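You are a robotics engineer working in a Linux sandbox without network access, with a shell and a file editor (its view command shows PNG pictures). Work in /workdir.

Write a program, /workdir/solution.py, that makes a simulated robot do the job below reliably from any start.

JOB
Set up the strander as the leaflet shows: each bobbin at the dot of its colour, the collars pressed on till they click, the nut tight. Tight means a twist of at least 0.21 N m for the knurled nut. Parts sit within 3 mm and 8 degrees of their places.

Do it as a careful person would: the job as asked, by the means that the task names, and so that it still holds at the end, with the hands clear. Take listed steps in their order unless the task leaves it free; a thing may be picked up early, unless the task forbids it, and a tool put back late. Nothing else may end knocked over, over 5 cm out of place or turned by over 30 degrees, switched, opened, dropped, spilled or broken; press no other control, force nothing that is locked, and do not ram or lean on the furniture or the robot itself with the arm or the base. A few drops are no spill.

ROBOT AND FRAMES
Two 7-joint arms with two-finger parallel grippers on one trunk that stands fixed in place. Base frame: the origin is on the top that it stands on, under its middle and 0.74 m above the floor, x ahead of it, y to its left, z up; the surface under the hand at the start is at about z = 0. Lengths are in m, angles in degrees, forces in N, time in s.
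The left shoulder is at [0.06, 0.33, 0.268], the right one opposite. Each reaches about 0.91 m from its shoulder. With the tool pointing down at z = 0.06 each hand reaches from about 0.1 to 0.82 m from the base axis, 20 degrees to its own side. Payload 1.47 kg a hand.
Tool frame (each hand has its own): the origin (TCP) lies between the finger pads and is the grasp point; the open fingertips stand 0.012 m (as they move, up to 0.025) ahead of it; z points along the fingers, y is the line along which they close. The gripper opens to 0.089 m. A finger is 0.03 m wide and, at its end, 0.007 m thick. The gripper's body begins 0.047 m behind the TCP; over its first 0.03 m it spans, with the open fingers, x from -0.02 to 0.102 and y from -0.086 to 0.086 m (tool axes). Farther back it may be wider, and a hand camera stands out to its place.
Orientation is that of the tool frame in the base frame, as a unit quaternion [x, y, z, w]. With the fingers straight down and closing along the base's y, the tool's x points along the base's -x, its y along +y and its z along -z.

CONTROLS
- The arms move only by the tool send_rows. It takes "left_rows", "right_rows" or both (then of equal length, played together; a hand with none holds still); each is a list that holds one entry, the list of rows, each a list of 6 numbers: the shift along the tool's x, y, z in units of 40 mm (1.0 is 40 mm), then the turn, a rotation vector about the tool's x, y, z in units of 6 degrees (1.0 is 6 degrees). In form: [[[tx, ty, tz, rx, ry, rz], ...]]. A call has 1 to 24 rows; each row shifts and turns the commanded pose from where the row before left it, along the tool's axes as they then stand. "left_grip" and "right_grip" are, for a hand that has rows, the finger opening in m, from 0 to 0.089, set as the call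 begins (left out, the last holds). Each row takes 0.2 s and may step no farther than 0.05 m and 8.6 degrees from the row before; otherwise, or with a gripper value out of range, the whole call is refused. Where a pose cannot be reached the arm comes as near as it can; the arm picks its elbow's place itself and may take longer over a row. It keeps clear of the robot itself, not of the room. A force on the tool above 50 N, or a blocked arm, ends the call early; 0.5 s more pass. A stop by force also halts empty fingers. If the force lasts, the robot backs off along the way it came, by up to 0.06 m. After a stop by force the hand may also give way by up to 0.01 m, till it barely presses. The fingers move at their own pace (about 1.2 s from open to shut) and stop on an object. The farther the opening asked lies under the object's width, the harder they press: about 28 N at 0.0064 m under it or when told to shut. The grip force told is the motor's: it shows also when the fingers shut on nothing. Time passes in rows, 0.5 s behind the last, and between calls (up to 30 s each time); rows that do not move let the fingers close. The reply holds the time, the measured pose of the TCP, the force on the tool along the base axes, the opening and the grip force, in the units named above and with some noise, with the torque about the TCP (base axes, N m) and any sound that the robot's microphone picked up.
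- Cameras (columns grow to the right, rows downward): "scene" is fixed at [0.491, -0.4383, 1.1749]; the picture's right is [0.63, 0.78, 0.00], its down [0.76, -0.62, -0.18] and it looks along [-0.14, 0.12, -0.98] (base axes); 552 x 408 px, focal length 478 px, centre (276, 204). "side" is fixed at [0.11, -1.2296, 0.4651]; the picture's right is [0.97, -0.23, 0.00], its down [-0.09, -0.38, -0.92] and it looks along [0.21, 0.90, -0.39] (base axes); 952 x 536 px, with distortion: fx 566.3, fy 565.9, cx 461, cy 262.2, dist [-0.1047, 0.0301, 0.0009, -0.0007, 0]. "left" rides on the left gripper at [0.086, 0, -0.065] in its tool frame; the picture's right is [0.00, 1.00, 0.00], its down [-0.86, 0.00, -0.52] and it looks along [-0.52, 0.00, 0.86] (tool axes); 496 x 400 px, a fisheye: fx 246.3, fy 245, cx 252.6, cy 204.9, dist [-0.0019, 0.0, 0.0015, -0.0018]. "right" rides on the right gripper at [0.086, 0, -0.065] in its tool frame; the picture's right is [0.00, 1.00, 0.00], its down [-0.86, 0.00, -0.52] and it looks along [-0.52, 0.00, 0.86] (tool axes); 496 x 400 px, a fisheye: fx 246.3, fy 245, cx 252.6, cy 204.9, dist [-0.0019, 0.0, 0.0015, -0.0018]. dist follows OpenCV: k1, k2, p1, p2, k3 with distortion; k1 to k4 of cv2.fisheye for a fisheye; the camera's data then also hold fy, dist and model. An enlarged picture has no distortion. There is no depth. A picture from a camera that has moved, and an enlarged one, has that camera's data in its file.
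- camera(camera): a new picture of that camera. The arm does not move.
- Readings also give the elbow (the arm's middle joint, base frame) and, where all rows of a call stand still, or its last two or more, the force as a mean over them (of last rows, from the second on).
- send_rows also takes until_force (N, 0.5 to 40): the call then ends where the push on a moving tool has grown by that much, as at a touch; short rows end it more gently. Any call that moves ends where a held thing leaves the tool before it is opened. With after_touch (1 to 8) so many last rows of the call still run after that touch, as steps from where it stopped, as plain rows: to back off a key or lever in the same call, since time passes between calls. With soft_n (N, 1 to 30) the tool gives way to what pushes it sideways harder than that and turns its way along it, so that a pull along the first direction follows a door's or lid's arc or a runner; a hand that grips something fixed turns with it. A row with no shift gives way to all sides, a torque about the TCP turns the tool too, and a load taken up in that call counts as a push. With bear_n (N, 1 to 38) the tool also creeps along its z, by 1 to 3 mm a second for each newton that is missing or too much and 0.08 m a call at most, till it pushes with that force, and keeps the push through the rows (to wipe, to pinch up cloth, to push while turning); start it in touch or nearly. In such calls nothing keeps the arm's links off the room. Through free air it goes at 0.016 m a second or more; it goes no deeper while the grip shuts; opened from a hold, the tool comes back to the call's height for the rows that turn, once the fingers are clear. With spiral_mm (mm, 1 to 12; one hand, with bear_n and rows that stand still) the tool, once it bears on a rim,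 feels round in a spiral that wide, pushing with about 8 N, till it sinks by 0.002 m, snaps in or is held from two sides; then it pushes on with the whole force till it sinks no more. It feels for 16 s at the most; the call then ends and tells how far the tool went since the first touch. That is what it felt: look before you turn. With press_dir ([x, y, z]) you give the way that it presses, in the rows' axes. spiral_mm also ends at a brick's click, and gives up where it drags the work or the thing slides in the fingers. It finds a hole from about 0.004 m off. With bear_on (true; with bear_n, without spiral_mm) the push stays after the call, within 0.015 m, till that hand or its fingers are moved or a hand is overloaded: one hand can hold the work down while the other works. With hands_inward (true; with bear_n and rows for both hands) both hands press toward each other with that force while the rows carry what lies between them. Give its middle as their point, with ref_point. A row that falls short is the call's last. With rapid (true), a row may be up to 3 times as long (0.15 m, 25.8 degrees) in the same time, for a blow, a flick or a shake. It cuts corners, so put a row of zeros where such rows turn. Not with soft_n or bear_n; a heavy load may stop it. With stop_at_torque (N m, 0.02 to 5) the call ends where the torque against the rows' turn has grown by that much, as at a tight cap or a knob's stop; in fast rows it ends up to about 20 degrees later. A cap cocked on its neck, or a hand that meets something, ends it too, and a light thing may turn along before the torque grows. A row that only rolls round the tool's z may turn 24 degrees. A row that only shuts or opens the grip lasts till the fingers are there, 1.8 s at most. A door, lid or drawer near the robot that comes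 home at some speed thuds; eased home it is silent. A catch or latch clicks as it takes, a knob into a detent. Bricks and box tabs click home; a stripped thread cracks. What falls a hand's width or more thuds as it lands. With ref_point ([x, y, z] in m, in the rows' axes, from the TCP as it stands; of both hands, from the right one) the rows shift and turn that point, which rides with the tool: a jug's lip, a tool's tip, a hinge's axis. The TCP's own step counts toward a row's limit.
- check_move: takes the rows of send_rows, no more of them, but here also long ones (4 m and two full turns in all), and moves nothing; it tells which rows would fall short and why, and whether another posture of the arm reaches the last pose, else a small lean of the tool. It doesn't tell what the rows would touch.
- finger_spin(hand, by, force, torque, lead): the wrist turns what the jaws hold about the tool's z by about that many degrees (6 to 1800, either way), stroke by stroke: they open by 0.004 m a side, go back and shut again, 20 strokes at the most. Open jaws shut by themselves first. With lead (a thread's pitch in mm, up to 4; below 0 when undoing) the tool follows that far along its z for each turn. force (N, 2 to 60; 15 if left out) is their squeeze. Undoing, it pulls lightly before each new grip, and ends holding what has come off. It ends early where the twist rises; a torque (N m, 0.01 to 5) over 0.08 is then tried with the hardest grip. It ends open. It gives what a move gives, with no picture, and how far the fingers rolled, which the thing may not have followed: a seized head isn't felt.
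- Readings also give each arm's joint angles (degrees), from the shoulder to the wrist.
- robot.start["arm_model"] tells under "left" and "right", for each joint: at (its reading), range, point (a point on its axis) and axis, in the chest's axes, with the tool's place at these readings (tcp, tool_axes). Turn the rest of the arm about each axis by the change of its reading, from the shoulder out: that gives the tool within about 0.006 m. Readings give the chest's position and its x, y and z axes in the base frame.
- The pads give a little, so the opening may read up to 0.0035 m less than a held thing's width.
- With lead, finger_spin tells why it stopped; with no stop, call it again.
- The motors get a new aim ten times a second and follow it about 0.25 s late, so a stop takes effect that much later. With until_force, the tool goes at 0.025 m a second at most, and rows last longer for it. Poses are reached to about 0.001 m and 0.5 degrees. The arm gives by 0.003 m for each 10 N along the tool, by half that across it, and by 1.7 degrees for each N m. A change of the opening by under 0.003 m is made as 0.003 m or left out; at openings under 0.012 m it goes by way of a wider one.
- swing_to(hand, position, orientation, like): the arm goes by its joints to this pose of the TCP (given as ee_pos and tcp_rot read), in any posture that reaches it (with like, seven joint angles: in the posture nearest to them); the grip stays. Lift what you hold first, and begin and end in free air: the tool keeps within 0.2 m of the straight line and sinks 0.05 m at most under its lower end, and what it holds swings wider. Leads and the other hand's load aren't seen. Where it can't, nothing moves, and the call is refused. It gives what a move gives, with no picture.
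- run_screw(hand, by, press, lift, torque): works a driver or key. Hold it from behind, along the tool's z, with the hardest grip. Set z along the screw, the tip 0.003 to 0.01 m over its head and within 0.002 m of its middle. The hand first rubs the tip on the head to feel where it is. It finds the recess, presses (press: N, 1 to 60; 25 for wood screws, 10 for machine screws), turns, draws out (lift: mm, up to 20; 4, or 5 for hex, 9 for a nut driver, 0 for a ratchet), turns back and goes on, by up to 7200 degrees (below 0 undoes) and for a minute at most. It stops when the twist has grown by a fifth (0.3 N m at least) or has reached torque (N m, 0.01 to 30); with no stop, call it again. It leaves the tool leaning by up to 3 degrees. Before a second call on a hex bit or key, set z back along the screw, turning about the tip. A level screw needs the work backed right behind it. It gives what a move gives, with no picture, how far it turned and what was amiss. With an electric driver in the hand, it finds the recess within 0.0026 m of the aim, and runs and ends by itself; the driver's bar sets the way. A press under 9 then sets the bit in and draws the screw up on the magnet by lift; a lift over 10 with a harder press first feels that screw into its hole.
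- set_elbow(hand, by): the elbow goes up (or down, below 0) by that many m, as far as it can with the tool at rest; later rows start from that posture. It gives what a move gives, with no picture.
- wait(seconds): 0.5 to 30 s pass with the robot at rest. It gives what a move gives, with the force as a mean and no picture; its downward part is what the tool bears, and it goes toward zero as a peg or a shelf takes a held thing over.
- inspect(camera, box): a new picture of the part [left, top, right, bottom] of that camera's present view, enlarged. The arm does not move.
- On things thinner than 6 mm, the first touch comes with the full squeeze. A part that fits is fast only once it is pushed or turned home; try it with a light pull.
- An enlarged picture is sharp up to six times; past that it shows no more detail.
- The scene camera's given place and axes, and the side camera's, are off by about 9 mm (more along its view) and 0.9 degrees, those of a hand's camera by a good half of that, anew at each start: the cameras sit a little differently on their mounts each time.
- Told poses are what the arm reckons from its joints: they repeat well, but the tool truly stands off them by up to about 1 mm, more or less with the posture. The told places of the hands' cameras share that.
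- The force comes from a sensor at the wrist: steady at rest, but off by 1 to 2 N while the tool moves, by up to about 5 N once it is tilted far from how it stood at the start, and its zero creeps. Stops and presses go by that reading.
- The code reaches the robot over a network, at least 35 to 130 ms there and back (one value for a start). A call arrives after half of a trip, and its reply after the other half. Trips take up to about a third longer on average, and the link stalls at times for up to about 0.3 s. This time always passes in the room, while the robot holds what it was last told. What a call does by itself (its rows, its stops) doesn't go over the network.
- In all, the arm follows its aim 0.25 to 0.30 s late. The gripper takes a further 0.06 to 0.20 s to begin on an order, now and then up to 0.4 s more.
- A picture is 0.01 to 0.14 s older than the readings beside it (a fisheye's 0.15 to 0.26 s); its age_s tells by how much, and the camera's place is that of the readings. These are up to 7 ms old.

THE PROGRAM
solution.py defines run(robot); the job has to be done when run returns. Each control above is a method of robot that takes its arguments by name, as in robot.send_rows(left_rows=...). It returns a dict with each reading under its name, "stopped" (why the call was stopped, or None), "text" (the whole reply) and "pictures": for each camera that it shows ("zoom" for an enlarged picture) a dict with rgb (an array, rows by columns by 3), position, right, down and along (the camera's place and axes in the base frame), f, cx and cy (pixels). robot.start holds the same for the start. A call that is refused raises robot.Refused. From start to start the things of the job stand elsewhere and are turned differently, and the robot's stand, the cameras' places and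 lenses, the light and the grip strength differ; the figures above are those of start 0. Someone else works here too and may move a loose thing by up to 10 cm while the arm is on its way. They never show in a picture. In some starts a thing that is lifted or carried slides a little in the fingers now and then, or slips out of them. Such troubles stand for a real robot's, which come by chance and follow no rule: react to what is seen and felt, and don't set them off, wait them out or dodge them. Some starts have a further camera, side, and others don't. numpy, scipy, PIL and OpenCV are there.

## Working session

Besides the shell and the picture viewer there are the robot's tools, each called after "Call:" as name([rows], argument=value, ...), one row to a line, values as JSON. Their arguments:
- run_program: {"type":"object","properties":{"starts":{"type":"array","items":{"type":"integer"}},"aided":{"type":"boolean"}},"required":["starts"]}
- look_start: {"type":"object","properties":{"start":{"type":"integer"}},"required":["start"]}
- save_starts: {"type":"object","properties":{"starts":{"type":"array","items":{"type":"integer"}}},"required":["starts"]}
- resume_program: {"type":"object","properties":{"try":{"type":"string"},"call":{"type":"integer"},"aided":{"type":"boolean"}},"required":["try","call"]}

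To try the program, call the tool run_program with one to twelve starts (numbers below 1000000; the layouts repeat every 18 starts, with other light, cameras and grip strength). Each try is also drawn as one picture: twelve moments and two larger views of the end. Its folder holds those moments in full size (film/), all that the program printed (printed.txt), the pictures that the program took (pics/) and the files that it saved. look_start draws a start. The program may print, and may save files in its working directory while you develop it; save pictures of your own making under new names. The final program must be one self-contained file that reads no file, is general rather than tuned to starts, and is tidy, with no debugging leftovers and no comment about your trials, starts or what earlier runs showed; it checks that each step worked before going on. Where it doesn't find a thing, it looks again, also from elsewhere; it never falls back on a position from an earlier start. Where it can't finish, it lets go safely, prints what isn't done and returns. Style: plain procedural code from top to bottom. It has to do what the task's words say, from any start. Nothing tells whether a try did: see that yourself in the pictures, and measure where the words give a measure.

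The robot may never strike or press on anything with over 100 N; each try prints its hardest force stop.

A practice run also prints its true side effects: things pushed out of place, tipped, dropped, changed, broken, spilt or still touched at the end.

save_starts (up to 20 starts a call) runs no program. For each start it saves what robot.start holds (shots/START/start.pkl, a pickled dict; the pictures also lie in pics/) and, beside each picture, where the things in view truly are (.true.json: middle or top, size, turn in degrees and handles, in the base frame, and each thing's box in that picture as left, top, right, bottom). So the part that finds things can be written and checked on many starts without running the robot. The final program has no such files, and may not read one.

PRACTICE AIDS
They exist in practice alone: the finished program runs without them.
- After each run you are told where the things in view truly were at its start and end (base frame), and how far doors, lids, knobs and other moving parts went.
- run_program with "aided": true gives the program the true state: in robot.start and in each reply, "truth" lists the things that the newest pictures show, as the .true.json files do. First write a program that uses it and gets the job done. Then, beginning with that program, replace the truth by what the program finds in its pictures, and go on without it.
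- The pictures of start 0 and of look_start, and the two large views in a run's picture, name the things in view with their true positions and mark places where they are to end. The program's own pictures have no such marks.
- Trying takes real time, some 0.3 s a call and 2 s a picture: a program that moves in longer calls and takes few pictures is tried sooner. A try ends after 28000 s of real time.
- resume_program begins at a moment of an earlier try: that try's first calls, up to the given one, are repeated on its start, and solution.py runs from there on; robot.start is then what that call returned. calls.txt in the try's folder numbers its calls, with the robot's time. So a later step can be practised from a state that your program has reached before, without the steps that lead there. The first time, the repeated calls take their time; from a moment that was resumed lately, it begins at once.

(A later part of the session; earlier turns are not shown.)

```bash
cd /workdir && cat src/c_room.py src/e_learn.py
```

```text
# ---------------------------------------------------------------- what stands on the bench

def column(centre, radius, top):
    """An upright body, as its ground plan and its height."""
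    return centre[:2] + radius * level(np.arange(0, 360, 10))[:, :2], top


def block(centre, yaw, along, across, top):
    corners = np.array([[along[i], across[j], 0] for i, j in ((0, 0), (1, 0), (1, 1), (0, 1))])
    return centre[:2] + (corners @ yawed(yaw).T)[:, :2], top


def spindle(number):
    return job.strander.centre + SPINDLE_RING * level(job.strander.yaw + 30 + 60 * number)


def part_frames(part, places=None):
    """The part's own frame, or what it would be at rows of [x, y, z, yaw]."""
    shape, places = KINDS[part.kind], np.r_[part.foot, part.yaw] if places is None else places
    axes = yawed(places[..., 3]) @ Rotation.from_euler("y", part.pitch, degrees=True).as_matrix()
    middle = places[..., :3] + UP * stature(part) / 2
    return middle - axes[..., 2] * shape.height / 2, axes


def stature(part):
    return 2 * KINDS[part.kind].radius if part.pitch == LYING else KINDS[part.kind].height


def part_bodies(part):
    shape, z = KINDS[part.kind], part.foot[2]
    if part.pitch == LYING:
        ends, sides = np.outer((shape.height / 2, shape.radius), (-1, 1))
        return [block(part.foot, part.yaw, ends, sides, z + stature(part))]
    if part.kind == "plate":
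        return [column(part.foot, shape.radius, z + 0.007), column(part.foot, 0.015, z + shape.height)]
    bodies = [column(part.foot, shape.radius, z + shape.height)]
    if part.kind == "bridge":
        ends = (-BRIDGE_HALF_LENGTH, BRIDGE_HALF_LENGTH)
        bodies.append(block(part.foot, part.yaw, ends, (-0.012, 0.012), z + shape.height))
    return bodies


def floor_at(points):
    """The height of the flat ground under these points: the disc, the strander's base or the bench."""
    local = np.abs((points - job.strander.centre) @ yawed(job.strander.yaw))[..., :2]
    return np.select([length(local) < DISC_RADIUS, (local < BASE_HALF).all(-1)], [DISC_Z, BASE_Z], 0.0)


def fixed_bodies():
    """The strander with what is on it, the leaflet, and the robot's feet."""
    centre, yaw = job.strander.centre, job.strander.yaw
    bodies = [block(centre, yaw, *np.outer(BASE_HALF, (-1, 1)), BASE_Z), column(centre, DISC_RADIUS, DISC_Z),
              column(centre, 0.012, 0.125), column(centre, 0.008, 0.163)]
    bolts = placed(grid((-0.145, 0.145), (-0.055, 0.055), [0]), (centre, yawed(yaw)))
    bodies += [column(bolt, 0.006, 0.018) for bolt in bolts]
    bodies += [column(spindle(number), 0.006, 0.105) for number in range(6)]
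    bodies += [column(centre + side * POST_OFFSET * level(yaw), 0.008, 0.207) for side in (-1, 1)]
    for part in job.seated:
        bodies += part_bodies(part)
    foot, facing, sides = job.leaflet.foot, job.leaflet.yaw, (-BOARD_WIDTH / 2, BOARD_WIDTH / 2)
    for share in np.arange(0, 1, 1 / 16):
        bodies.append(block(foot, facing, (share * BOARD_RUN - 0.003, BOARD_FOOT), sides, (share + 1 / 16) * BOARD_RISE))
    for shoulder in job.shoulder.values():
        bodies += [column(shoulder, 0.066, 0.015), column(shoulder, 0.052, 0.33)]
    return bodies + [column(np.zeros(3), 0.052, 0.06), block(np.zeros(3), 0, (-0.12, 0.05), (-0.03, 0.03), 0.12),
                     column(np.array([-0.04, 0]), 0.03, 2.0)]


def hide(seen, view, points, bodies, margin=0.004):
    """Clear in the mask of a flattened view what these bodies cover."""
    corner, step, z = points[0, 0, :2], points[0, 1, 0] - points[0, 0, 0], points[0, 0, 2]
    covered = np.zeros(seen.shape, np.uint8)
    for plan, top in bodies:
        if top > z:
            stretch = (view.position[2] - z) / max(view.position[2] - top, 0.02)
            plan = np.r_[plan, view.position[:2] + (plan - view.position[:2]) * stretch]
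        elif top < z - 0.012:
            continue
        cv2.fillConvexPoly(covered, cv2.convexHull(np.int32((plan - corner) / step + 0.5)), 1)
    seen &= cv2.dilate(covered, np.uint8(ring(0, margin, step))) == 0


# ---------------------------------------------------------------- finding things

def strander_in(view):
    """(score, centre, yaw) of the best match for a grey disc between two blue wings."""
    step = 0.004
    image, points, seen = flatten(view, (0.4, 0.0), 0.03, 0.6, step)
    tints = tint(image)
    grey = zone_mean(likeness(tints, "grey", 1.5) * seen, ring(0, 0.115, step))
    blue = likeness(tints, "base", 2) * seen
    beyond = ring(0.125, 0.18, step)
    offsets = grid(*[(np.arange(len(beyond)) - len(beyond) // 2) * step] * 2)[:, ::-1]
    best = (0.0, None, None)
    for yaw in range(0, 180, 4):
        wings = (np.abs(offsets @ yawed(yaw)[:2, :2]) < (0.16, 0.07)).all(1).reshape(beyond.shape) & beyond
        score = grey * zone_mean(blue, wings)
        if score.max() > best[0]:
            best = (float(score.max()), points.reshape(-1, 3)[score.argmax()] * (1, 1, 0), yaw)
    return best


def dot_places(centre, yaw):
    return centre + DOT_RING * level(yaw + 30 + 60 * np.arange(6)) + DISC_Z * UP


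def dots_in(view):
    """The dots that this view shows, as (number, pixel, colour)."""
    around = np.arange(0, 360, 10)
    one_dot = np.concatenate([circle(radius, 0, around) for radius in (0.0102, 0.0114)])
    disc = np.concatenate([circle(0.0105, DISC_Z, around[::2], place * (1, 1, 0)) for place in dot_places(0, 0)]
                          + [circle(DISC_RADIUS, DISC_Z, around)])
    start = np.r_[job.strander.centre, job.strander.yaw]
    rough, _ = fit_outline(view, disc, upright_frames, start, (0.008, 0.008, 0.004, 2))
    dots = []
    for number, place in enumerate(dot_places(rough[:3], rough[3])):
        fine, share = fit_outline(view, one_dot, upright_frames, np.r_[place, 0], (0.001, 0.001, 0.0005, 0))
        image, _, seen = flatten(view, fine, fine[2], 0.005, 0.001)
        if share > 0.9 and seen.all():
            dots.append((number, project(view, fine[:3]), np.median(image.reshape(-1, 3), 0)))
    return dots


def find_leaflet(views):
    """Fit the leaning board, which stands along one side of the strander, to the paper; tell if it fits."""
    def on_board(sideways, upward):
        return np.array([(share * BOARD_RUN, y, share * BOARD_RISE + 0.003) for y, share in grid(sideways, upward)])

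    edge = BOARD_WIDTH / 2
    across, rising = np.linspace(-edge + 0.01, edge - 0.01, 14), np.linspace(0.03, 0.9, 7)
    inside = np.r_[on_board(across, [0.02, 0.06]), on_board([-edge + 0.005, edge - 0.005], rising),
                   on_board(across[1::3], rising[1:])]
    outside = np.r_[on_board([-edge - 0.008, edge + 0.008], rising), grid([-0.008, -0.02], across, [0])]
    points = np.r_[inside, outside]
    weights = np.r_[np.ones(len(inside)), np.full(len(outside), -1.5)]
    papers = [likeness(tint(view.image), "paper") for view in views]

    def score(guesses, progress):
        places = placed(points, (guesses * (1, 1, 0), yawed(guesses[:, 2])))
        total = 0.0
        for view, paper in zip(views, papers):
            pixels = project(view, places)
            found = sample(cv2.GaussianBlur(paper, (0, 0), 4 - 3 * progress), pixels)
            total = total + ((found - 0.25) * in_sight(view, places, pixels)) @ weights
        return total

    sides = job.strander.yaw + np.array([90, -90])
    guesses = [best_guess(score, np.r_[(job.strander.centre + 0.2 * level(side))[:2], side], (0.04, 0.04, 8))
               for side in sides]
    scores = score(np.array(guesses), 1.0)
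    x, y, yaw = guesses[scores.argmax()]
    job.leaflet = SimpleNamespace(foot=np.array([x, y, 0.0]), yaw=yaw)
    job.wall_yaw = sides[scores.argmax()]
    return scores.max() > 8


def note_bench(view):
    """Add the bare wood in this view to the map of the bench."""
    image, points, seen = flatten(view, (0.4, 0.0), 0.0, 1.0, 0.01)
    wood = np.uint8(seen & (likeness(tint(image), "wood", 1.3) > 0.4))
    job.bench_points = points
    job.bench = job.bench | cv2.morphologyEx(wood, cv2.MORPH_OPEN, np.ones((3, 3), np.uint8))


def on_bench(points):
    """Which points lie over the bench and clear of its edges."""
    whole = cv2.morphologyEx(job.bench, cv2.MORPH_CLOSE, np.uint8(ring(0, 0.05, 0.01)))
    cells = np.clip(np.int32((points - job.bench_points[0, 0]) / 0.01 + 0.5), 0, len(whole) - 1)
    return cv2.erode(whole, np.uint8(ring(0, 0.02, 0.01)))[cells[..., 1], cells[..., 0]] > 0


def wall_body():
    """The wall stands behind the leaflet, where the bench ends."""
    centre, backward = job.strander.centre, level(job.wall_yaw)
    plan, _ = block(job.leaflet.foot, job.leaflet.yaw, (0, BOARD_FOOT), (-BOARD_WIDTH / 2, BOARD_WIDTH / 2), 0)
    behind = ((plan - centre[:2]) @ backward[:2]).max()
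    bench = (job.bench_points[job.bench > 0] - centre) @ backward
    while np.count_nonzero(np.abs(bench - behind - 0.015) < 0.005) > 12:
        behind += 0.005
    return block(centre, job.wall_yaw, (behind, 2.0), (-2.0, 2.0), 2.0)


def new_part(kind, foot, yaw=0.0, colour=None, pitch=UPRIGHT):
    """A part: foot is the point under its middle, and the top of a lying one points along its yaw."""
    return SimpleNamespace(kind=kind, colour=colour, foot=np.array(foot, float), yaw=float(yaw), pitch=pitch,
                           place=None, setbacks=0)


def name_of(part):
    return f"{part.colour} {part.kind}" if part.colour else part.kind


def is_round(part):
    return KINDS[part.kind].symmetry == 24


def same_place(part, another):
    return part.kind == another.kind and apart(part.foot, another.foot) < 1.8 * KINDS[part.kind].radius


def peaks(score, points, least, spacing):
    """The points where the score is highest in its surroundings, the best first."""
    score = score.copy()
    while score.max() > least:
        point = points.reshape(-1, 3)[score.argmax()]
        score[apart(points, point) < spacing] = 0
        yield point


def parts_in(view, centre, half):
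    """The upright loose parts in a square of the bench, and a test for whether a part would show."""
    step, bodies, found = 0.0015, fixed_bodies(), []
    layers = {}
    for z in (0.05, 0.018):
        image, points, seen = flatten(view, centre, z, half, step)
        hide(seen, view, points, bodies)
        seen &= apart(points, view.position) < 1.25 * (view.position[2] - z)
        layers[z] = (tint(image), points, seen)

    tints, points, seen = layers[0.05]
    core = zone_mean(np.clip((115 - lightness(tints)) / 30, 0, 1) * seen, ring(0, 0.011, step))
    for colour in BOBBIN_COLOURS:
        face = zone_mean(likeness(tints, colour, 1.3) * seen, ring(0.0155, 0.0215, step))
        found += [new_part("bobbin", point * (1, 1, 0), colour=colour) for point in peaks(face * core, points, 0.55, 0.05)]

    tints, points, seen = layers[0.018]
    free = seen.copy()
    hide(free, view, points, [body for part in found for body in part_bodies(part)], 0.002)
    yellow = free & (likeness(tints, "bridge", 1.3) > 0.3)
    light = np.log(lightness(tints) + 10)
    boss = ring(0.014, 0.02, step)
    hole = zone_mean(light, boss) - zone_mean(light, ring(0, 0.01, step))
    for point in peaks(zone_mean(yellow, boss) ** 2 * np.tanh(hole / 0.2), points, 0.5, 0.16):
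        bar = points[yellow & (np.abs(apart(points, point) - 0.06) < 0.03)] - point
        along = level(2 * bearing(bar)).sum(0)
        if length(along) * step ** 2 > 0.0012:
            found.append(new_part("bridge", point * (1, 1, 0), bearing(along) / 2))
    for point in peaks(zone_mean(likeness(tints, "plate", 1.3) * free, ring(0.017, 0.042, step)), points, 0.45, 0.09):
        found.append(new_part("plate", (point + (point - view.position) * 0.013 / view.position[2]) * (1, 1, 0)))
    hide(free, view, points, [body for part in found for body in part_bodies(part)], 0.002)
    wood = zone_mean(likeness(tints, "wood", 2), ring(0.018, 0.026, step))
    for kind, colour, slack, contrast in (("collar", "collar", 1.3, 0.3), ("nut", "nut", 1.0, 0.4), ("die", "grey", 1.3, 1.0)):
        face = ring(0.0065, KINDS[kind].radius - 0.0015, step)
        hole = zone_mean(light, face) - zone_mean(light, ring(0, 0.003, step))
        score = zone_mean(likeness(tints, colour, slack) * free, face)
        score *= np.tanh(hole / contrast) * np.clip(wood / 0.35, 0, 1)
        found += [new_part(kind, point * (1, 1, 0)) for point in peaks(score, points, 0.4, 0.022)]

    def would_show(part):
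        _, points, seen = layers[0.05 if part.kind == "bobbin" else 0.018]
        plan = np.concatenate([plan for plan, _ in part_bodies(part)])
        cells = np.int32((plan - points[0, 0, :2]) / step + 0.5)
        shown = seen if part.kind == "bobbin" else free
        return (cells >= 0).all() and (cells < len(seen)).all() and shown[cells[:, 1], cells[:, 0]].all()

    return found, would_show


def fit_part(view, part, spread):
    """[x, y, z, yaw] of an upright part near where it is expected, and the share of its edges that shows."""
    yaw = part.yaw
    if part.kind == "plate":
        image, points, _ = flatten(view, part.foot, part.foot[2] + 0.006, 0.042, 0.001)
        eyelets = (np.abs(apart(points, part.foot) - EYELET_RING) < 0.005) * np.maximum(tint(image)[..., 2] - 110, 0)
        yaw = bearing((eyelets[..., None] * level(6 * bearing(points - part.foot))).sum((0, 1))) / 6
    edges = outline(part.kind, bearing(view.position - part.foot) - yaw)
    spread = (*spread, {"plate": 2, "bridge": 1}.get(part.kind, 0))
    return fit_outline(view, edges, upright_frames, np.r_[part.foot, yaw], spread)


def fit_pose(view, part, spread):
    """A round part moved to fit the picture, in its own pose, and how sharply its edges show there."""
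    origin, axes = part_frames(part)
    edges = whole_outline(part.kind, (view.position - origin) @ axes)
    spread = (spread, spread, 0, 5000 * spread * (part.pitch == LYING))
    fit, _ = fit_outline(view, edges, lambda places: part_frames(part, places), np.r_[part.foot, part.yaw], spread, 0.02)
    narrow, wide = (steps_across(view, edges, part_frames(part, fit[None]), 1, reach) for reach in (1, 4))
    return np.tanh(np.maximum(narrow - wide / 4, 0) / 5).mean(), new_part(part.kind, fit[:3], fit[3], part.colour, part.pitch)


def pose_in(view, part):
    """How sure it is, and how a round part stands or lies near where it is thought to be."""
    radius, step = KINDS[part.kind].radius, 0.001
    image, points, _ = flatten(view, part.foot, part.foot[2] + radius, radius + 0.018, step)
    odd = zone_mean(oddness(image, np.ones(image.shape[:2], bool), 255), ring(0, 1.2 * radius, step))
    odd[apart(points, part.foot) > 0.009] = -1
    middle = np.r_[points[odd >= odd.max() - 0.02].mean(0)[:2], part.foot[2]]
    poses = [(0, UPRIGHT)] + [(yaw, LYING) for yaw in range(0, 180, 30)]
    if part.kind == "nut":
        poses += [(yaw + 180, pitch or UPSIDE_DOWN) for yaw, pitch in poses]
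    rough = [fit_pose(view, new_part(part.kind, foot, yaw, part.colour, pitch), 0.002)
             for foot in (part.foot, middle) for yaw, pitch in poses]
    return max((fit_pose(view, guess, 0.0006) for _, guess in rough), key=lambda fit: fit[0])


def strays_in(view, centre, wanted):
    """Patches of a part's colour that nothing known explains, on the bench or on the strander, the likeliest first."""
    radius, step, scores, places = KINDS[wanted.kind].radius, 0.002, [], []
    colour, patch = wanted.colour or {"die": "grey"}.get(wanted.kind, wanted.kind), ring(0, radius, step)
    bodies = fixed_bodies() + [body for part in job.loose for body in part_bodies(part)]
    for floor in (0.0, BASE_Z, DISC_Z):
        image, points, seen = flatten(view, centre, floor + radius, 0.22, step)
        hide(seen, view, points, [body for body in bodies if floor < body[1] < 1], 0.003)
        seen &= (floor_at(points) == floor) & (on_bench(points) | (floor > 0))
        odd = oddness(image, seen, 3 * len(patch))
        tinged = zone_mean(odd * likeness(tint(image), colour, 2), patch)
        scores.append(zone_mean(odd, patch) * np.clip(tinged / 0.2, 0, 1 + tinged))
        places.append(points - radius * UP)
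    return [new_part(wanted.kind, foot, 0, wanted.colour, LYING)
            for foot in peaks(np.array(scores), np.array(places), 0.45, 2.5 * radius)]
# ---------------------------------------------------------------- getting to know the bench

def get_bearings():
    """Find the strander, the leaflet and the wall roughly, turning the hands in place if need be."""
    cameras, pictures = ("scene", *HANDS), job.robot.start["pictures"]
    job.gain = {camera: balance(camera, pictures[camera]) for camera in cameras}
    views = [as_view(camera, pictures[camera]) for camera in cameras]
    for hand in HANDS:
        job.aim[hand] = position, axes = tool(hand)
        job.lens[hand] = lens = as_view(hand, pictures[hand])
        lens.on_tool = (axes.T @ (lens.told[0] - position), axes.T @ lens.told[1])
    for twist in (90, 0, -90, None):
        score, centre, yaw = max(map(strander_in, views), key=lambda match: match[0])
        job.strander = SimpleNamespace(centre=centre, yaw=yaw, shift={})
        if score > 0.17 and find_leaflet(views):
            break
        if twist is None:
            raise Setback("the strander and its leaflet are not in sight")
        for hand in HANDS:
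            start = stance_of(job.aim[hand])
            azimuth = bearing(start[:3] - job.shoulder[hand])
            twists = np.linspace(wrap(start[3] - azimuth), twist, 12)
            glide(hand, np.array([[*start[:3], azimuth + step, 0] for step in twists]))
        views += [take_picture(camera) for camera in cameras]
    for view in views:
        note_bench(view)
    job.wall = wall_body()
    job.overviews = views


def calibrate(hand):
    """Look at the dots from several sides: that tells where they are and how the camera sits on the hand."""
    strander, sightings, first = job.strander, [], not job.strander.shift
    azimuth = bearing(strander.centre - job.shoulder[hand])

    def misses(guess):
        places = dot_places(np.r_[guess[:2], 0], guess[2])
        seen = [(project(mounted(view, guess[3:]), places[number]) - pixel) * length(places[number] - view.position)
                / view.focal[0] / 0.0003 for view, number, pixel, _ in sightings]
        return np.r_[np.ravel(seen), (guess - expected) / leeway]

    for twist, distance, slant, sideways in CALIBRATION_VIEWS:
        maps = height_maps(hand)
        stances = look_stances(strander.centre + DISC_Z * UP, distance, slant)
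        stances[:, :3] += sideways * level(stances[:, 3] + 90)
        twists = wrap(stances[:, 3] - azimuth)
        costs = look_costs(hand, stances, maps) + np.abs(twists - twist) / 20
        try:
            go_to_best(hand, stances, costs, 0, maps)
        except Setback:
            continue
        if not sightings:
            job.overviews.append(take_picture(hand))
            if first:
                _, strander.centre, yaw = strander_in(job.overviews[-1])
                strander.yaw += wrap(yaw - strander.yaw, 180)
            expected = np.r_[strander.centre[:2], strander.yaw, np.zeros(6)]
            leeway = np.r_[(0.02, 0.02, 5) if first else (0.001, 0.001, 0.2), [0.005] * 3, [0.01] * 3]
        view = close_up(hand, strander.centre + DISC_Z * UP, 0.075 if sightings else 0.14)
        sightings += [(view, *dot) for dot in dots_in(view)]
        guess = least_squares(misses, expected, loss="soft_l1", x_scale=leeway).x
        job.mount[hand] = guess[3:]
        if first:
            strander.centre, strander.yaw = np.r_[guess[:2], 0], guess[2]
        strander.shift[hand] = np.r_[guess[:2], 0] - strander.centre
    if len(sightings) < 6:
        raise Setback(f"the {hand} camera does not make out the dots")
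    job.dots += [(number, colour) for _, number, _, colour in sightings]


def spindles_by_colour():
    """The number of the spindle beside each colour's dot."""
    misses = np.zeros((6, 6))
    for number, colour in job.dots:
        misses[:, number] += length((tint([COLOURS[name] for name in BOBBIN_COLOURS]) - tint(colour)) * (1, 1, 0.1))
    counts = np.bincount([number for number, _ in job.dots], minlength=6)
    if np.count_nonzero(counts) < 5:
        raise Setback("the dots' colours cannot be made out")
    return dict(zip(BOBBIN_COLOURS, linear_sum_assignment(misses / np.maximum(counts, 1))[1]))


def note_parts(view, centre):
    """Bring the list of loose parts up to date, most exactly round a point of the bench."""
    note_bench(view)
    found, would_show = parts_in(view, centre, 0.33)
    toppled = [part for part in job.loose if part.pitch]
    found = [part for part in found if not any(same_place(part, lying) for lying in toppled)]
    for part in found:
        if apart(part.foot, centre) < 0.1:
            fit, _ = fit_part(view, part, (0.002, 0.002, 0))
            part.foot, part.yaw = fit[:3], fit[3]
    job.loose = found + [part for part in job.loose if part.pitch or not (
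        would_show(part) or any(same_place(part, new) for new in found))]


def like(part):
    """The loose parts of the same kind and colour."""
    return [listed for listed in job.loose if name_of(listed) == name_of(part)]


def strike_off(part):
    job.loose = [listed for listed in job.loose if listed is not part]


def take_stock():
    """Go over the first pictures again, now that the hand cameras are calibrated."""
    views = [mounted(view, job.mount[view.camera]) for view in job.overviews if view.camera in HANDS]
    find_leaflet(job.overviews)
    for view in views:
        note_parts(view, view.position + 0.15 * view.axes[:, 2])
    job.wall = wall_body()


def hover(point, hands, distance, heading=None, slant=15):
    """Aim the camera of the hand that can do it best down at a point; tell which hand."""
    options = []
    for hand in hands:
        maps = height_maps(hand)
        stances = np.r_[look_stances(point, distance, slant), look_stances(point, distance + 0.08, slant)]
        costs = look_costs(hand, stances, maps, heading) + (hand in job.parked) + np.repeat([0, 1], len(stances) // 2)
        options.append((costs.min(), hand, stances, costs, maps))
    _, hand, stances, costs, maps = min(options, key=lambda option: option[0])
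    park(other(hand))
    unwind(hand)
    go_to_best(hand, stances, costs, 0, maps)
    return hand


def look_at(point, hands, distance, heading=None):
    view = take_picture(hover(point, hands, distance, heading))
    note_parts(view, point)
    return view


def examine(part):
    """List how a round part stands or lies, looking from as many sides as it takes; None if that stays unclear."""
    middle, radius = part.foot + KINDS[part.kind].radius * UP, KINDS[part.kind].radius + 0.022
    for turn in (0, 75, 135, 210):
        hand = hover(middle, HANDS, 0.22, part.yaw + turn, 30)
        sureness, seen = pose_in(close_up(hand, middle, radius), part)
        if sureness > 0.55:
            job.loose = [listed for listed in job.loose if not same_place(listed, seen)] + [seen]
            return seen
        if sureness < 0.25:
            break
    return None


def search(wanted, point):
    """Look round a point of the bench for a part and, if no further one stands there, for one that has fallen over."""
    known = len(like(wanted))
    view = look_at(point, HANDS, 0.34, 137 * wanted.setbacks if wanted.setbacks else None)
    strays = strays_in(view, point, wanted) if is_round(wanted) and len(like(wanted)) <= known else []
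    for stray in strays[:3]:
        if examine(stray):
            return


def lookouts():
    """Points from which to search the bench, those near the strander first."""
    centre, backward = job.strander.centre, yawed(job.wall_yaw)
    points = centre + grid([-0.4, -0.15, 0.12], [-0.8, -0.52, -0.25, 0, 0.25, 0.52, 0.8], [0]) @ backward.T
    points = points[points[:, 0] > -0.05]
    return points[np.argsort(np.abs(apart(points, centre) - 0.25))]
```

```bash
cd /workdir && cat src/d_plan.py; cat dev/z_exp5.py; cat dev/hooks.py; cat dev/build.sh dev/dbg.sh
```

```text
# ---------------------------------------------------------------- room for the hands

def other(hand):
    return HANDS[1 - HANDS.index(hand)]


def raised(stances, rise):
    return stances + (0, 0, rise, 0, 0)


def fingertip(opening):
    """How far the fingertips stand ahead of the TCP."""
    return np.sqrt(0.056 ** 2 - (opening / 2 - 0.009) ** 2) - 0.031


def hand_points(opening):
    """Points that fill the fingers, their links, the gripper's body and its camera, in the tool frame."""
    tip, half = fingertip(opening), opening / 2
    boxes = [((-0.015, 0.015), (half, half + 0.007), (tip - 0.012, tip)),
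             ((-0.015, 0.015), (half, half + 0.013), (tip - 0.04, tip - 0.012)),
             ((-0.012, 0.012), (half, half + 0.017), (tip - 0.055, tip - 0.04)),
             ((-0.008, 0.008), (half, 0.052 + 0.39 * opening), (-0.1, -0.028 - 0.3 * opening)),
             ((-0.022, 0.03), (0, 0.051), (-0.08, -0.046)), ((-0.037, 0.037), (0, 0.051), (-0.15, -0.08)),
             ((-0.057, -0.033), (0, 0.017), (-0.118, -0.082)), ((0.037, 0.075), (0, 0.006), (-0.125, -0.088)),
             ((0.075, 0.105), (0, 0.014), (-0.098, -0.064))]
    points = np.concatenate([grid(*[np.linspace(low, high, int((high - low) / 0.014) + 2) for low, high in box])
                             for box in boxes])
    return np.r_[points, points * (1, -1, 1)]


def part_points(kind):
    """Points on a part's two ends, in its own frame."""
    points = grid([0.5, 1], np.arange(0, 360, 20))
    points = KINDS[kind].radius * points[:, :1] * level(points[:, 1])
    if kind == "bridge":
        points = np.r_[points, grid(np.linspace(-1, 1, 21) * BRIDGE_HALF_LENGTH, [-0.012, 0.012], [0])]
    return np.r_[points, points + KINDS[kind].height * UP]


def arm_shape(hand, stances):
    """The arm with its elbow up: how far it spans, how its wrist is bent and twisted, and points round its links."""
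    position, axes = frame_of(stances)
    shoulder, pointing = job.shoulder[hand], axes[..., 2]
    flange = position - TOOL_LENGTH * pointing
    forearm = flange - shoulder
    for _ in range(2):
        wrist = flange - WRIST_OFFSET * square_to(pointing, forearm)
        span = length(wrist - shoulder)[..., None]
        outward, along = (wrist - shoulder) / span, (UPPER_ARM ** 2 + span ** 2 - FOREARM ** 2) / (2 * span)
        upward = square_to(outward, UP)
        elbow = shoulder + along * outward + np.sqrt(np.maximum(UPPER_ARM ** 2 - along ** 2, 0)) * upward
        hinge = np.cross(upward, outward)
        forearm = wrist - elbow + FOREARM_KINK * np.cross(hinge, wrist - elbow)
    bent = np.cross(forearm, pointing) / length(forearm)[..., None]
    centres = np.stack([elbow, (elbow + wrist) / 2, wrist, flange, flange + 0.07 * pointing], -2)
    points = centres[..., None, :] + 0.045 * np.r_[level(np.arange(0, 360, 45)), [-UP]]
    return SimpleNamespace(
        span=span[..., 0], elbow=elbow, points=points.reshape(*span.shape[:-1], 45, 3),
        bend=(bent * hinge).sum(-1) + 0.3 * length(np.cross(bent, hinge)), lean=stances[..., 4],
        twist=wrap(stances[..., 3] - bearing(flange - shoulder)))


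def arm_room(arm):
    """How far the arm is from its limits and from a straight wrist: under 0 it won't do, over 1 it is at ease."""
    shortest = np.interp(np.abs(arm.lean), (10, 40), SHORTEST_SPANS)
    return np.min([(arm.span - shortest) / 0.05, (LONGEST_SPAN - arm.span) / 0.03,
                   (arm.bend - LEAST_BEND) / 0.2], axis=0)


def cells_of(points):
    return np.int32(np.round(points[..., :2] / MAP_STEP)) + MAP_CELLS // 2


def height_maps(hand, without=None):
    """The tops of all that this hand could hit, with things widened by each of the margins."""
    bodies = fixed_bodies() + [job.wall, column(job.shoulder[other(hand)], PARKED_RADIUS, 2.0)]
    bodies += [body for part in job.loose if part is not without for body in part_bodies(part)]
    maps = []
    for margin in MARGINS:
        heights = np.zeros((MAP_CELLS, MAP_CELLS), np.float32)
        for plan, top in sorted(bodies, key=lambda body: body[1]):
            cv2.fillConvexPoly(heights, cells_of(plan), float(top))
            cv2.polylines(heights, [cells_of(plan)], True, float(top), round(2 * margin / MAP_STEP))
        maps.append(heights)
    return maps


def overlap(heights, points):
    """How far the deepest of these points lies under the map."""
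    cells = np.clip(cells_of(points), 0, MAP_CELLS - 1)
    return (heights[cells[..., 1], cells[..., 0]] - points[..., 2]).max(-1)


def stance_costs(hand, stances, prices, opening, rise, maps):
    """These prices plus how awkward each stance is, with a way straight up from it; infinite where it won't do."""
    costs = prices + np.zeros(len(stances))
    for snagged, place in job.snags:
        costs += 3 * (snagged == hand) * (apart(stances, place) < 0.06)
    for height in (0, rise):
        hopeful = np.flatnonzero(np.isfinite(costs))
        arm = arm_shape(hand, raised(stances[hopeful], height))
        room, twisted = arm_room(arm), np.abs(arm.twist) / WIDEST_TWIST
        costs[hopeful] += 0.3 * twisted ** 4 + 1.5 * np.clip(1 - room, 0, 1) ** 2
        costs[hopeful[(room < 0) | (twisted > 1) | (overlap(maps[-1], arm.points) > 0)]] = np.inf
    tight = np.flatnonzero(np.isfinite(costs))
    points = placed(hand_points(opening), frame_of(stances[tight]))
    for heights, price in zip(maps[::-1], (0.7, 3.0, np.inf)):
        touching = overlap(heights, points) > -0.001
        tight, points = tight[touching], points[touching]
        costs[tight] += price
    return costs


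def route(hand, start, goal, points, maps):
    """The lowest clear way round the arm's base between two stances, in finer steps if it is narrow; or None."""
    shoulder = job.shoulder[hand]
    ends = np.array([[bearing(end[:3] - shoulder), apart(end, shoulder), end[2],
                      wrap(end[3] - bearing(end[:3] - shoulder)), end[4]] for end in (start, goal)])
    wrist = job.readings[f"{hand}_joint angles"][6] * np.sign(shoulder[1])
    ends[0, 3] = wrist + wrap(ends[0, 3] - wrist)
    swing, stretch, _, twist, tilt = ends[1] - ends[0]
    for (heights, pace), straighten in itertools.product(zip(maps[::-1], (1, 0.4, 0.3)), (0, 1)):
        ways = []
        for bulge in BULGES:
            distance = np.hypot(np.radians(swing) * ends[:, 1].max(), abs(stretch) + 3 * abs(bulge))
            angle = np.hypot(swing + twist, abs(tilt) + 3 * straighten * np.abs(ends[:, 4]).max())
            count = int(max(distance / 0.022, angle / 7) / pace) + 2
            azimuth, radius, z, twists, lean = np.linspace(*ends, count).T
            midway = np.sin(np.linspace(0, np.pi, count))
            radius, lean = radius + bulge * midway, lean * (1 - straighten * midway)
            way = np.column_stack([shoulder[:2] + radius[:, None] * level(azimuth)[:, :2], z, azimuth + twists, lean])
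            body = placed(points, frame_of(way))
            z = z + np.maximum(np.maximum(overlap(heights, body) + 0.012, CARRY_Z - body[..., 2].min(1)), 0)
            z = np.minimum(np.maximum.accumulate(z), np.maximum.accumulate(z[::-1])[::-1])
            way[:, 2] = np.maximum(z, np.maximum(np.r_[z[1:], 0], np.r_[0, z[:-1]]))
            way = np.r_[[start], way, [goal]]
            arm = arm_shape(hand, way)
            trouble = np.maximum(-0.04 * arm_room(arm), overlap(heights, arm.points))
            if trouble.max() <= max(trouble[0], 0) + 0.002 and radius.min() > 0.08 and z.max() < 0.55:
                ways.append((way[:, 2].sum(), way[1:]))
        if ways:
            return min(ways, key=lambda way: way[0])[1]
    return None


# ---------------------------------------------------------------- moving

def call(control, **arguments):
    reply = getattr(job.robot, control)(**arguments)
    job.readings.update(reply)
    return reply


def tool(hand):
    """The tool's frame as the arm reads it."""
    return np.array(job.readings[f"{hand}_ee_pos"]), Rotation.from_quat(job.readings[f"{hand}_tcp_rot"]).as_matrix()


def jaws(hand):
    return job.readings[f"{hand}_grip_width"]


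def force_on(hand):
    return np.array(job.readings[f"{hand}_ft_force"])


def rows_along(start, stances, stride, sweep=8):
    """The rows that lead from a frame through these stances."""
    (position, axes), rows = start, []
    for goal, goal_axes in zip(*frame_of(np.array(stances))):
        turn = Rotation.from_matrix(axes.T @ goal_axes).as_rotvec(degrees=True)
        count = int(max(length(goal - position) / stride, length(turn) / sweep)) + 1
        for _ in range(count):
            rows.append(np.r_[axes.T @ (goal - position) / count / 0.04, turn / count / 6].tolist())
            axes = axes @ Rotation.from_rotvec(turn / count, degrees=True).as_matrix()
        position = goal
    return rows


def send(hand, rows, **options):
    return call("send_rows", **{f"{hand}_rows": [rows]}, **options)


def move(hand, stances, stride=0.04, **options):
    """Take the hand through these stances; tell why it stopped short, if it did."""
    rows = rows_along(job.aim[hand], stances, stride)
    for first in range(0, len(rows), 24):
        stopped = send(hand, rows[first:first + 24], **options)["stopped"]
        if stopped:
            job.aim[hand] = tool(hand)
            return stopped
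    job.aim[hand] = frame_of(stances[-1])
    return None


def glide(hand, stances, within=0.002):
    """Move through free air, and make up for what the arm misses at the end."""
    position, axes = frame_of(stances[-1])
    for _ in range(4):
        stopped = move(hand, stances)
        if stopped:
            raise Setback(f"the {hand} hand was {stopped}")
        miss = max(length(tool(hand)[0] - position), 0.05 * np.abs(tool(hand)[1] - axes).max())
        if miss < within:
            return
        job.aim[hand], stances = tool(hand), stances[-1:]
    if miss > 0.005:
        raise Setback(f"the {hand} hand falls short")


def lift(hand, z):
    """Raise the hand straight up to this height."""
    stance = stance_of(job.aim[hand])
    stance[2] = max(stance[2], z)
    glide(hand, [stance])


def set_jaws(hand, opening):
    send(hand, [STILL], **{f"{hand}_grip": float(opening)})


def in_reach(hand, stances):
    marks = np.unique(np.linspace(0, len(stances) - 2, 20).astype(int))
    rows = rows_along(job.aim[hand], [*stances[marks], stances[-1]], 1.0, 180)
    return "fall short" not in job.robot.check_move(**{f"{hand}_rows": [rows]})["text"]


def elbow_strays(hand, by):
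    return length(arm_shape(hand, stance_of(tool(hand))).elbow - job.readings[f"{hand}_elbow"]) > by


def follow(hand, way):
    """Go up, across in stretches and down, keeping the elbow up as the way was planned; a steep lean draws it down."""
    if way[0, 2] > job.aim[hand][0][2] + 0.005:
        glide(hand, way[:1])
    steps = 20 if np.abs(way[:, 4]).max() < 25 else 3
    for stretch in np.array_split(way[:-1], len(way) // steps + 1):
        glide(hand, stretch, 0.005)
        if elbow_strays(hand, 0.04):
            call("set_elbow", hand=hand, by=0.15)
        if job.readings[f"{hand}_elbow"][2] < arm_shape(hand, stretch[-1]).elbow[2] - 0.1:
            raise Setback(f"the {hand} elbow hangs too low")
    glide(hand, way[-1:])


def go_to_best(hand, stances, costs, rise, maps, load=np.zeros((0, 3))):
    """Travel to a place straight above the cheapest of these stances that the arm can get to; tell which."""
    points = np.r_[hand_points(jaws(hand)), load]
    for choice in np.argsort(costs)[:min(np.isfinite(costs).sum(), 12)]:
        way = route(hand, stance_of(job.aim[hand]), raised(stances[choice], rise), points, maps)
        if way is not None and in_reach(hand, np.r_[way, [stances[choice]]]):
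            job.parked.discard(hand)
            follow(hand, way)
            return choice
    job.snags.append((hand, stances[costs.argmin()]))
    raise Setback(f"the {hand} hand finds no way")


def resting_stances(hand, azimuth, radii, maps):
    """Upright stances high over the bench and their costs, which are least at this bearing from the shoulder."""
    shoulder = job.shoulder[hand]
    azimuths, radius = grid(np.arange(-15, 166, 15) * np.sign(shoulder[1]), radii).T
    stances = np.column_stack([shoulder[:2] + radius[:, None] * level(azimuths)[:, :2],
                               np.full(len(radius), PARK_Z), azimuths, np.zeros(len(radius))])
    return stances, stance_costs(hand, stances, np.abs(azimuths - azimuth) / 20 - radius, jaws(hand), 0, maps)


def unwind(hand):
    """Bring a shoulder or wrist that has turned over back, best where the upper arm is upright and the tool stays put."""
    joints, shoulder = job.readings[f"{hand}_joint angles"], job.shoulder[hand]
    if abs(joints[2]) < 95 and joints[5] > 0:
        return
    maps = height_maps(hand)
    stances, costs = resting_stances(hand, bearing(job.aim[hand][0] - shoulder), [UPRIGHT_ARM_REACH], maps)
    try:
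        stance = stances[go_to_best(hand, stances, costs, 0, maps)]
    except Setback:
        stance = stances[costs.argmin()]
        lift(hand, PARK_Z)
    call("swing_to", hand=hand, position=stance[:3].tolist(),
         orientation=Rotation.from_matrix(frame_of(stance)[1]).as_quat().tolist(),
         like=[-stance[3] * np.sign(shoulder[1]), 0, 0, 95, 0, 85, 0])
    job.aim[hand] = tool(hand)


def park(hand):
    """Swing the arm out to its own side."""
    if hand not in job.parked:
        unwind(hand)
        maps = height_maps(hand)
        go_to_best(hand, *resting_stances(hand, 95 * np.sign(job.shoulder[hand][1]), [0.42, 0.32], maps), 0, maps)
        job.parked.add(hand)


def take_picture(camera):
    call("wait", seconds=0.5)
    return as_view(camera, call("camera", camera=camera)["pictures"][camera])


def close_up(hand, point, radius):
    """An enlarged picture of what lies within this radius of a point."""
    call("wait", seconds=0.5)
    position, axes = tool(hand)
    lens = job.lens[hand]
    lens.told = (position + axes @ lens.on_tool[0], axes @ lens.on_tool[1])
    pixel = project(mounted(lens, job.mount[hand]), point)
    size = np.array(lens.image.shape[1::-1])
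    half = int(np.clip(lens.focal[0] * radius / length(point - lens.position), 41, size.min() // 2))
    middle = np.clip(np.round(pixel), half, size - half)
    box = [int(edge) for edge in (*middle - half, *middle + half)]
    return as_view(hand, call("inspect", camera=hand, box=box)["pictures"]["zoom"])


def look_stances(point, distance, slant=15):
    """Stances that have a point at this distance from the camera, so many degrees off the tool's axis."""
    heading, lean = grid(np.arange(0, 360, 15), [-20, -10, 0, 10, 20, 35, 50]).T
    sight = CAMERA_AT + distance * np.array([-np.sin(np.radians(slant)), 0, np.cos(np.radians(slant))])
    return np.column_stack([point - tool_axes(heading, lean) @ sight, heading, lean])


def look_costs(hand, stances, maps, heading=None):
    heading = stance_of(job.aim[hand])[3] if heading is None else heading
    prices = ((stances[:, 4] - 3) / 15) ** 2 + np.abs(wrap(stances[:, 3] - heading)) / 100
    return stance_costs(hand, stances, prices, jaws(hand), 0, maps)
_rng, _armed = None, [False]
_follow = follow
def follow(hand, way):
    """practice only: let the held part fall somewhere near the strander"""
    near = np.flatnonzero(apart(way, job.strander.centre) < 0.19)
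    if not (_armed[0] and job.held and len(near) > 3 and apart(way[-1], job.strander.centre) < 0.11):
        return _follow(hand, way)
    _armed[0] = False
    k = max(int(_rng.choice(near[:-1])), 2)
    _follow(hand, way[:k + 1])
    rows = rows_along(job.aim[hand], way[k:k + 4], 0.04)
    send(hand, rows[:24], **{f'{hand}_grip': float(wide_open(job.held.part))})
    job.aim[hand] = tool(hand)
    set_jaws(hand, KINDS[job.held.part.kind].width - 0.008)
    _L['drop'] = (len(_L['views']), way[k].copy())
    raise Setback('injected')

def _where(seat, before):
    n, at = _L.pop('drop')
    key = {'bobbin': '%s core' % seat.colour, 'plate': 'lay plate', 'die': 'closing die'}.get(seat.kind, seat.kind)
    out = None
    for v in _L['views'][n:]:
        T = [t for t in v['truth'] or [] if key in t['name'] and not any(length(np.array(t['centre']) - b) < 0.004 for b in before)]
        if T: out = T[0]; break
    rel = lambda p: ((np.array(p[:3]) - job.strander.centre) @ yawed(job.strander.yaw) * 1000).round().astype(int).tolist()
    return 'from %s to %s' % (rel(at), out and (rel(out['centre']), out['tilt']))

def assemble():
    global _rng
    _rng = np.random.default_rng(int(job.robot.start['pictures']['scene']['rgb'].sum()))
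    for step in job.steps:
        for seat in list(step):
            _armed[0] = _rng.random() < 0.6
            t0, notes, done = job.readings['time_s'], [], False
            before = [np.array(t['centre']) for v in _L['views'] for t in v['truth'] or []]
            for _ in range(4):
                try:
                    recover(); mount(seat); done = True
                    break
                except job.mishaps as e:
                    seat.setbacks += 1; notes.append(str(e)[:45])
                    if 'to be found' in str(e): break
            if notes:
                print(name_of(seat), 'OK' if done else 'FAILED', '%.0f-%.0f' % (t0, job.readings['time_s']), _where(seat, before) if 'drop' in _L else '', [n for n in notes if n != 'injected'] or '')
            if not done and seat.kind in ('bobbin', 'plate', 'bridge'):
                return


# ================================================================ practice hooks (never in the final file)
import pickle as _pk, time as _tm, traceback as _tb
_L = {'views': [], 'truth': {}}
_t0 = _tm.time()
def _say(*a):
    with open('trace.txt', 'a') as f: print('%6.1f' % job.readings.get('time_s', 0), *a, file=f)
np.set_printoptions(precision=4, suppress=True, linewidth=200)
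_call = call
def call(control, **k):
    r = _call(control, **k)
    if 'pictures' in r and r['pictures']:
        cam = k.get('camera')
        _L['views'].append(dict(camera=cam, picture=list(r['pictures'].values())[0], truth=r.get('truth'), mount=dict(job.mount), gain=job.gain,
            tool=tool(cam) if cam in HANDS else None, jaws=jaws(cam) if cam in HANDS else None, by=[f.name for f in _tb.extract_stack()[-6:-1]],
            state=_pk.dumps({n: getattr(job, n, None) for n in ('strander', 'leaflet', 'wall_yaw', 'seated', 'loose')})))
        _say('  picture', len(_L['views']) - 1, control, cam)
    elif control != 'wait':
        h = k.get('hand') or ('left' if 'left_rows' in k else 'right')
        extra = [l[:150] for l in r['text'].split('\n') if l and not l.startswith(('left_', 'right_', 'chest', 'time_s', 'right joints', 'left joints', 'truth', 'hardest', 'stops so'))]
        _say('  ', control[:5], h[0], len(k[h + '_rows'][0]) if h + '_rows' in k else '', {a: (np.round(b, 3).tolist()) for a, b in k.items() if 'rows' not in a and a != 'hand'} or '', stance_of(tool(h)), 'F', r[h + '_ft_force'], 'w', jaws(h),
             'J', np.round(r[h + '_joint angles']).astype(int).tolist(), extra or '')
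    return r
_in_reach = in_reach
def in_reach(hand, stances):
    ok = _in_reach(hand, stances)
    if not ok:
        marks = np.unique(np.linspace(0, len(stances) - 2, 20).astype(int))
        rows = rows_along(job.aim[hand], [*stances[marks], stances[-1]], 1.0, 180)
        t = job.robot.check_move(**{f"{hand}_rows": [rows]})["text"]
        _say('NOT IN REACH', hand, stances[-1], len(rows), t[t.find('(row'):][:90].replace('\n', ' '))
    return ok
def _trace(name, show=lambda a, r: ''):
    f = globals().get(name)
    if f is None: return
    def g(*a, **k):
        try:
            r = f(*a, **k)
        except Setback as e:
            _say('SETBACK in', name, e); raise
        _say(name, show(a, r))
        return r
    globals()[name] = g
_trace('calibrate', lambda a, r: (a[0], job.strander.centre, job.strander.yaw, job.strander.shift[a[0]], job.mount[a[0]][:3] * 1000, np.degrees(job.mount[a[0]][3:]), len(job.dots)))
_trace('dots_in', lambda a, r: [d[0] for d in r])
_trace('fit_pose', lambda a, r: '%.2f' % r[0]) if 0 else 0
_trace('park', lambda a, r: a[0])
_trace('look_at', lambda a, r: (a[0], len(job.loose)))
_trace('plan', lambda a, r: (name_of(r[0]), r[0].foot, r[1], 'cost %.1f' % r[2].min(), grips_for(r[0])[0][r[2].argmin()][3:], 'to', r[3].foot))
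_trace('measure', lambda a, r: (name_of(a[1]), None if r is None else ((r[:3] - a[1].foot) * 1000).round(1), None if r is None else round(r[3], 1), _L.get('fit', [0, 0])[1]))
def _true_held():
    h = job.held; p, ax = tool(h.hand); own = ax @ tool_axes(h.grip[3], h.grip[4]).T
    mid = p - own @ h.grip[:3] + own[:, 2] * KINDS[h.part.kind].height / 2
    T = [t for t in (_L['views'][-1]['truth'] or []) if h.part.kind in t['name'] and length(t['centre'] - mid) < 0.03]
    return [('true-believed (tool)', (((t['centre'] - mid) @ ax) * 1000).round(1), t['tilt']) for t in T]
_trace('check_grip', lambda a, r: (name_of(job.held.part), (_L['fit'][0] * ([1000] * (len(_L['fit'][0]) - 2) + [1, 1])).round(1), _L['fit'][1], _true_held()))
_trace('press_home')
_trace('tighten')
_trace('slide_out')
import os as _os
_mount, _n = mount, [0]
def mount(seat):
    _n[0] += 1
    _pk.dump({k: v for k, v in vars(job).items() if k not in ('robot', 'overviews', 'readings', 'mishaps')} | {'t': job.readings['time_s']}, open('state%02d.pkl' % _n[0], 'wb'))
    _say('---- state', _n[0], name_of(seat))
    return _mount(seat)
_prepare = prepare
def prepare():
    if job.readings['time_s'] < 1:
        return _prepare()
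    vars(job).update(_pk.load(open('/workdir/dev/resume.pkl', 'rb')))

_trace('lower', lambda a, r: '%.1f mm' % (r * 1000))
_trace('mount', lambda a, r: '==== DONE ' + name_of(a[0]))
_trace('take', lambda a, r: (name_of(a[1]), job.held.grip))
_trace('recover')
def _truth_of(part):
    return [(t['name'][:12], np.round(t['centre'], 3).tolist(), t['tilt']) for t in (_L['views'][-1]['truth'] or []) if part.kind in t['name'] and apart(t['centre'], part.foot) < 0.03]
_trace('plan_righting', lambda a, r: (name_of(r[0]), r[0].foot, r[0].pitch, round(r[0].yaw), r[1], 'cost %.1f' % r[2].min(), grips_for(r[0])[0][r[2].argmin()][3:], 'to', r[3] and (r[3].foot, r[3].pitch, r[3].yaw)))
_trace('pose_in', lambda a, r: (name_of(a[1]), 'sure %.2f' % r[0], r[1].foot, r[1].pitch, round(r[1].yaw), 'TRUE', _truth_of(a[1])))
_trace('strays_in', lambda a, r: (name_of(a[2]), [s.foot.round(3).tolist() for s in r]))
_trace('is_seated', lambda a, r: (name_of(a[1]), r))
_trace('set_down', lambda a, r: (name_of(a[0]), a[0].pitch))
_trace('find', lambda a, r: (name_of(r), r.foot, r.pitch))
_fit_pose = fit_pose
def fit_pose(*a):
    r = _fit_pose(*a); _L['fit'] = (None, round(float(r[0]), 2)); return r
_fit = fit_outline
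def fit_outline(view, edges, frames_for, start, spread, pull=0.0):
    r = _fit(view, edges, frames_for, start, spread, pull)
    _L['fit'] = (r[0], round(r[1], 2))
    if _L['views'] and view.fisheye is None:
        _L['views'][-1]['overlay'] = project(view, placed(edges[:, 0], frames_for(r[0][None])))[0]
        _L['views'][-1]['held'] = _pk.dumps(job.held)
    return r
_run = run
def run(robot):
    if robot.start['time_s'] > 1:
        robot.start.update(_pk.load(open('/workdir/shots/0/start.pkl', 'rb')) | {k: v for k, v in robot.start.items()})
    try:
        _run(robot)
    except Exception:
        print(_tb.format_exc()[-1500:])
    finally:
        _pk.dump(_L, open('log.pkl', 'wb'))
        print('real %.0f s, robot %.0f s' % (_tm.time() - _t0, job.readings.get('time_s', 0)))
#!/bin/bash
# usage: build.sh out file... ; joins with two blank lines
out=$1; shift
python3 - "$out" "$@" <<'PY'
import sys
open(sys.argv[1],'w').write('\n\n\n'.join(open(f).read().strip('\n') for f in sys.argv[2:])+'\n')
compile(open(sys.argv[1]).read(),sys.argv[1],'exec')
PY
#!/bin/bash
cd /workdir && dev/build.sh solution.py src/*.py dev/hooks.py && wc -l solution.py
```

```bash
cd /workdir && cp -r src dev/src_v5 && dev/build.sh solution.py src/*.py && wc -l solution.py && awk 'length > 120 {print FILENAME": "FNR": "length}' src/*.py; ls; ls runs 2>/dev/null | tail -3
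```

```text
1676 solution.py
src/b_see.py: 125: 122
src/c_room.py: 62: 121
src/c_room.py: 224: 123
src/c_room.py: 242: 127
src/c_room.py: 276: 121
src/c_room.py: 278: 126
src/d_plan.py: 269: 122
src/f_work.py: 122: 122
src/f_work.py: 162: 125
src/f_work.py: 367: 124
src/f_work.py: 400: 121
src/f_work.py: 445: 128
dev
pics
runs
shots
solution.py
src
start0
tab.py
025_start28
025_start29
025_start34
```

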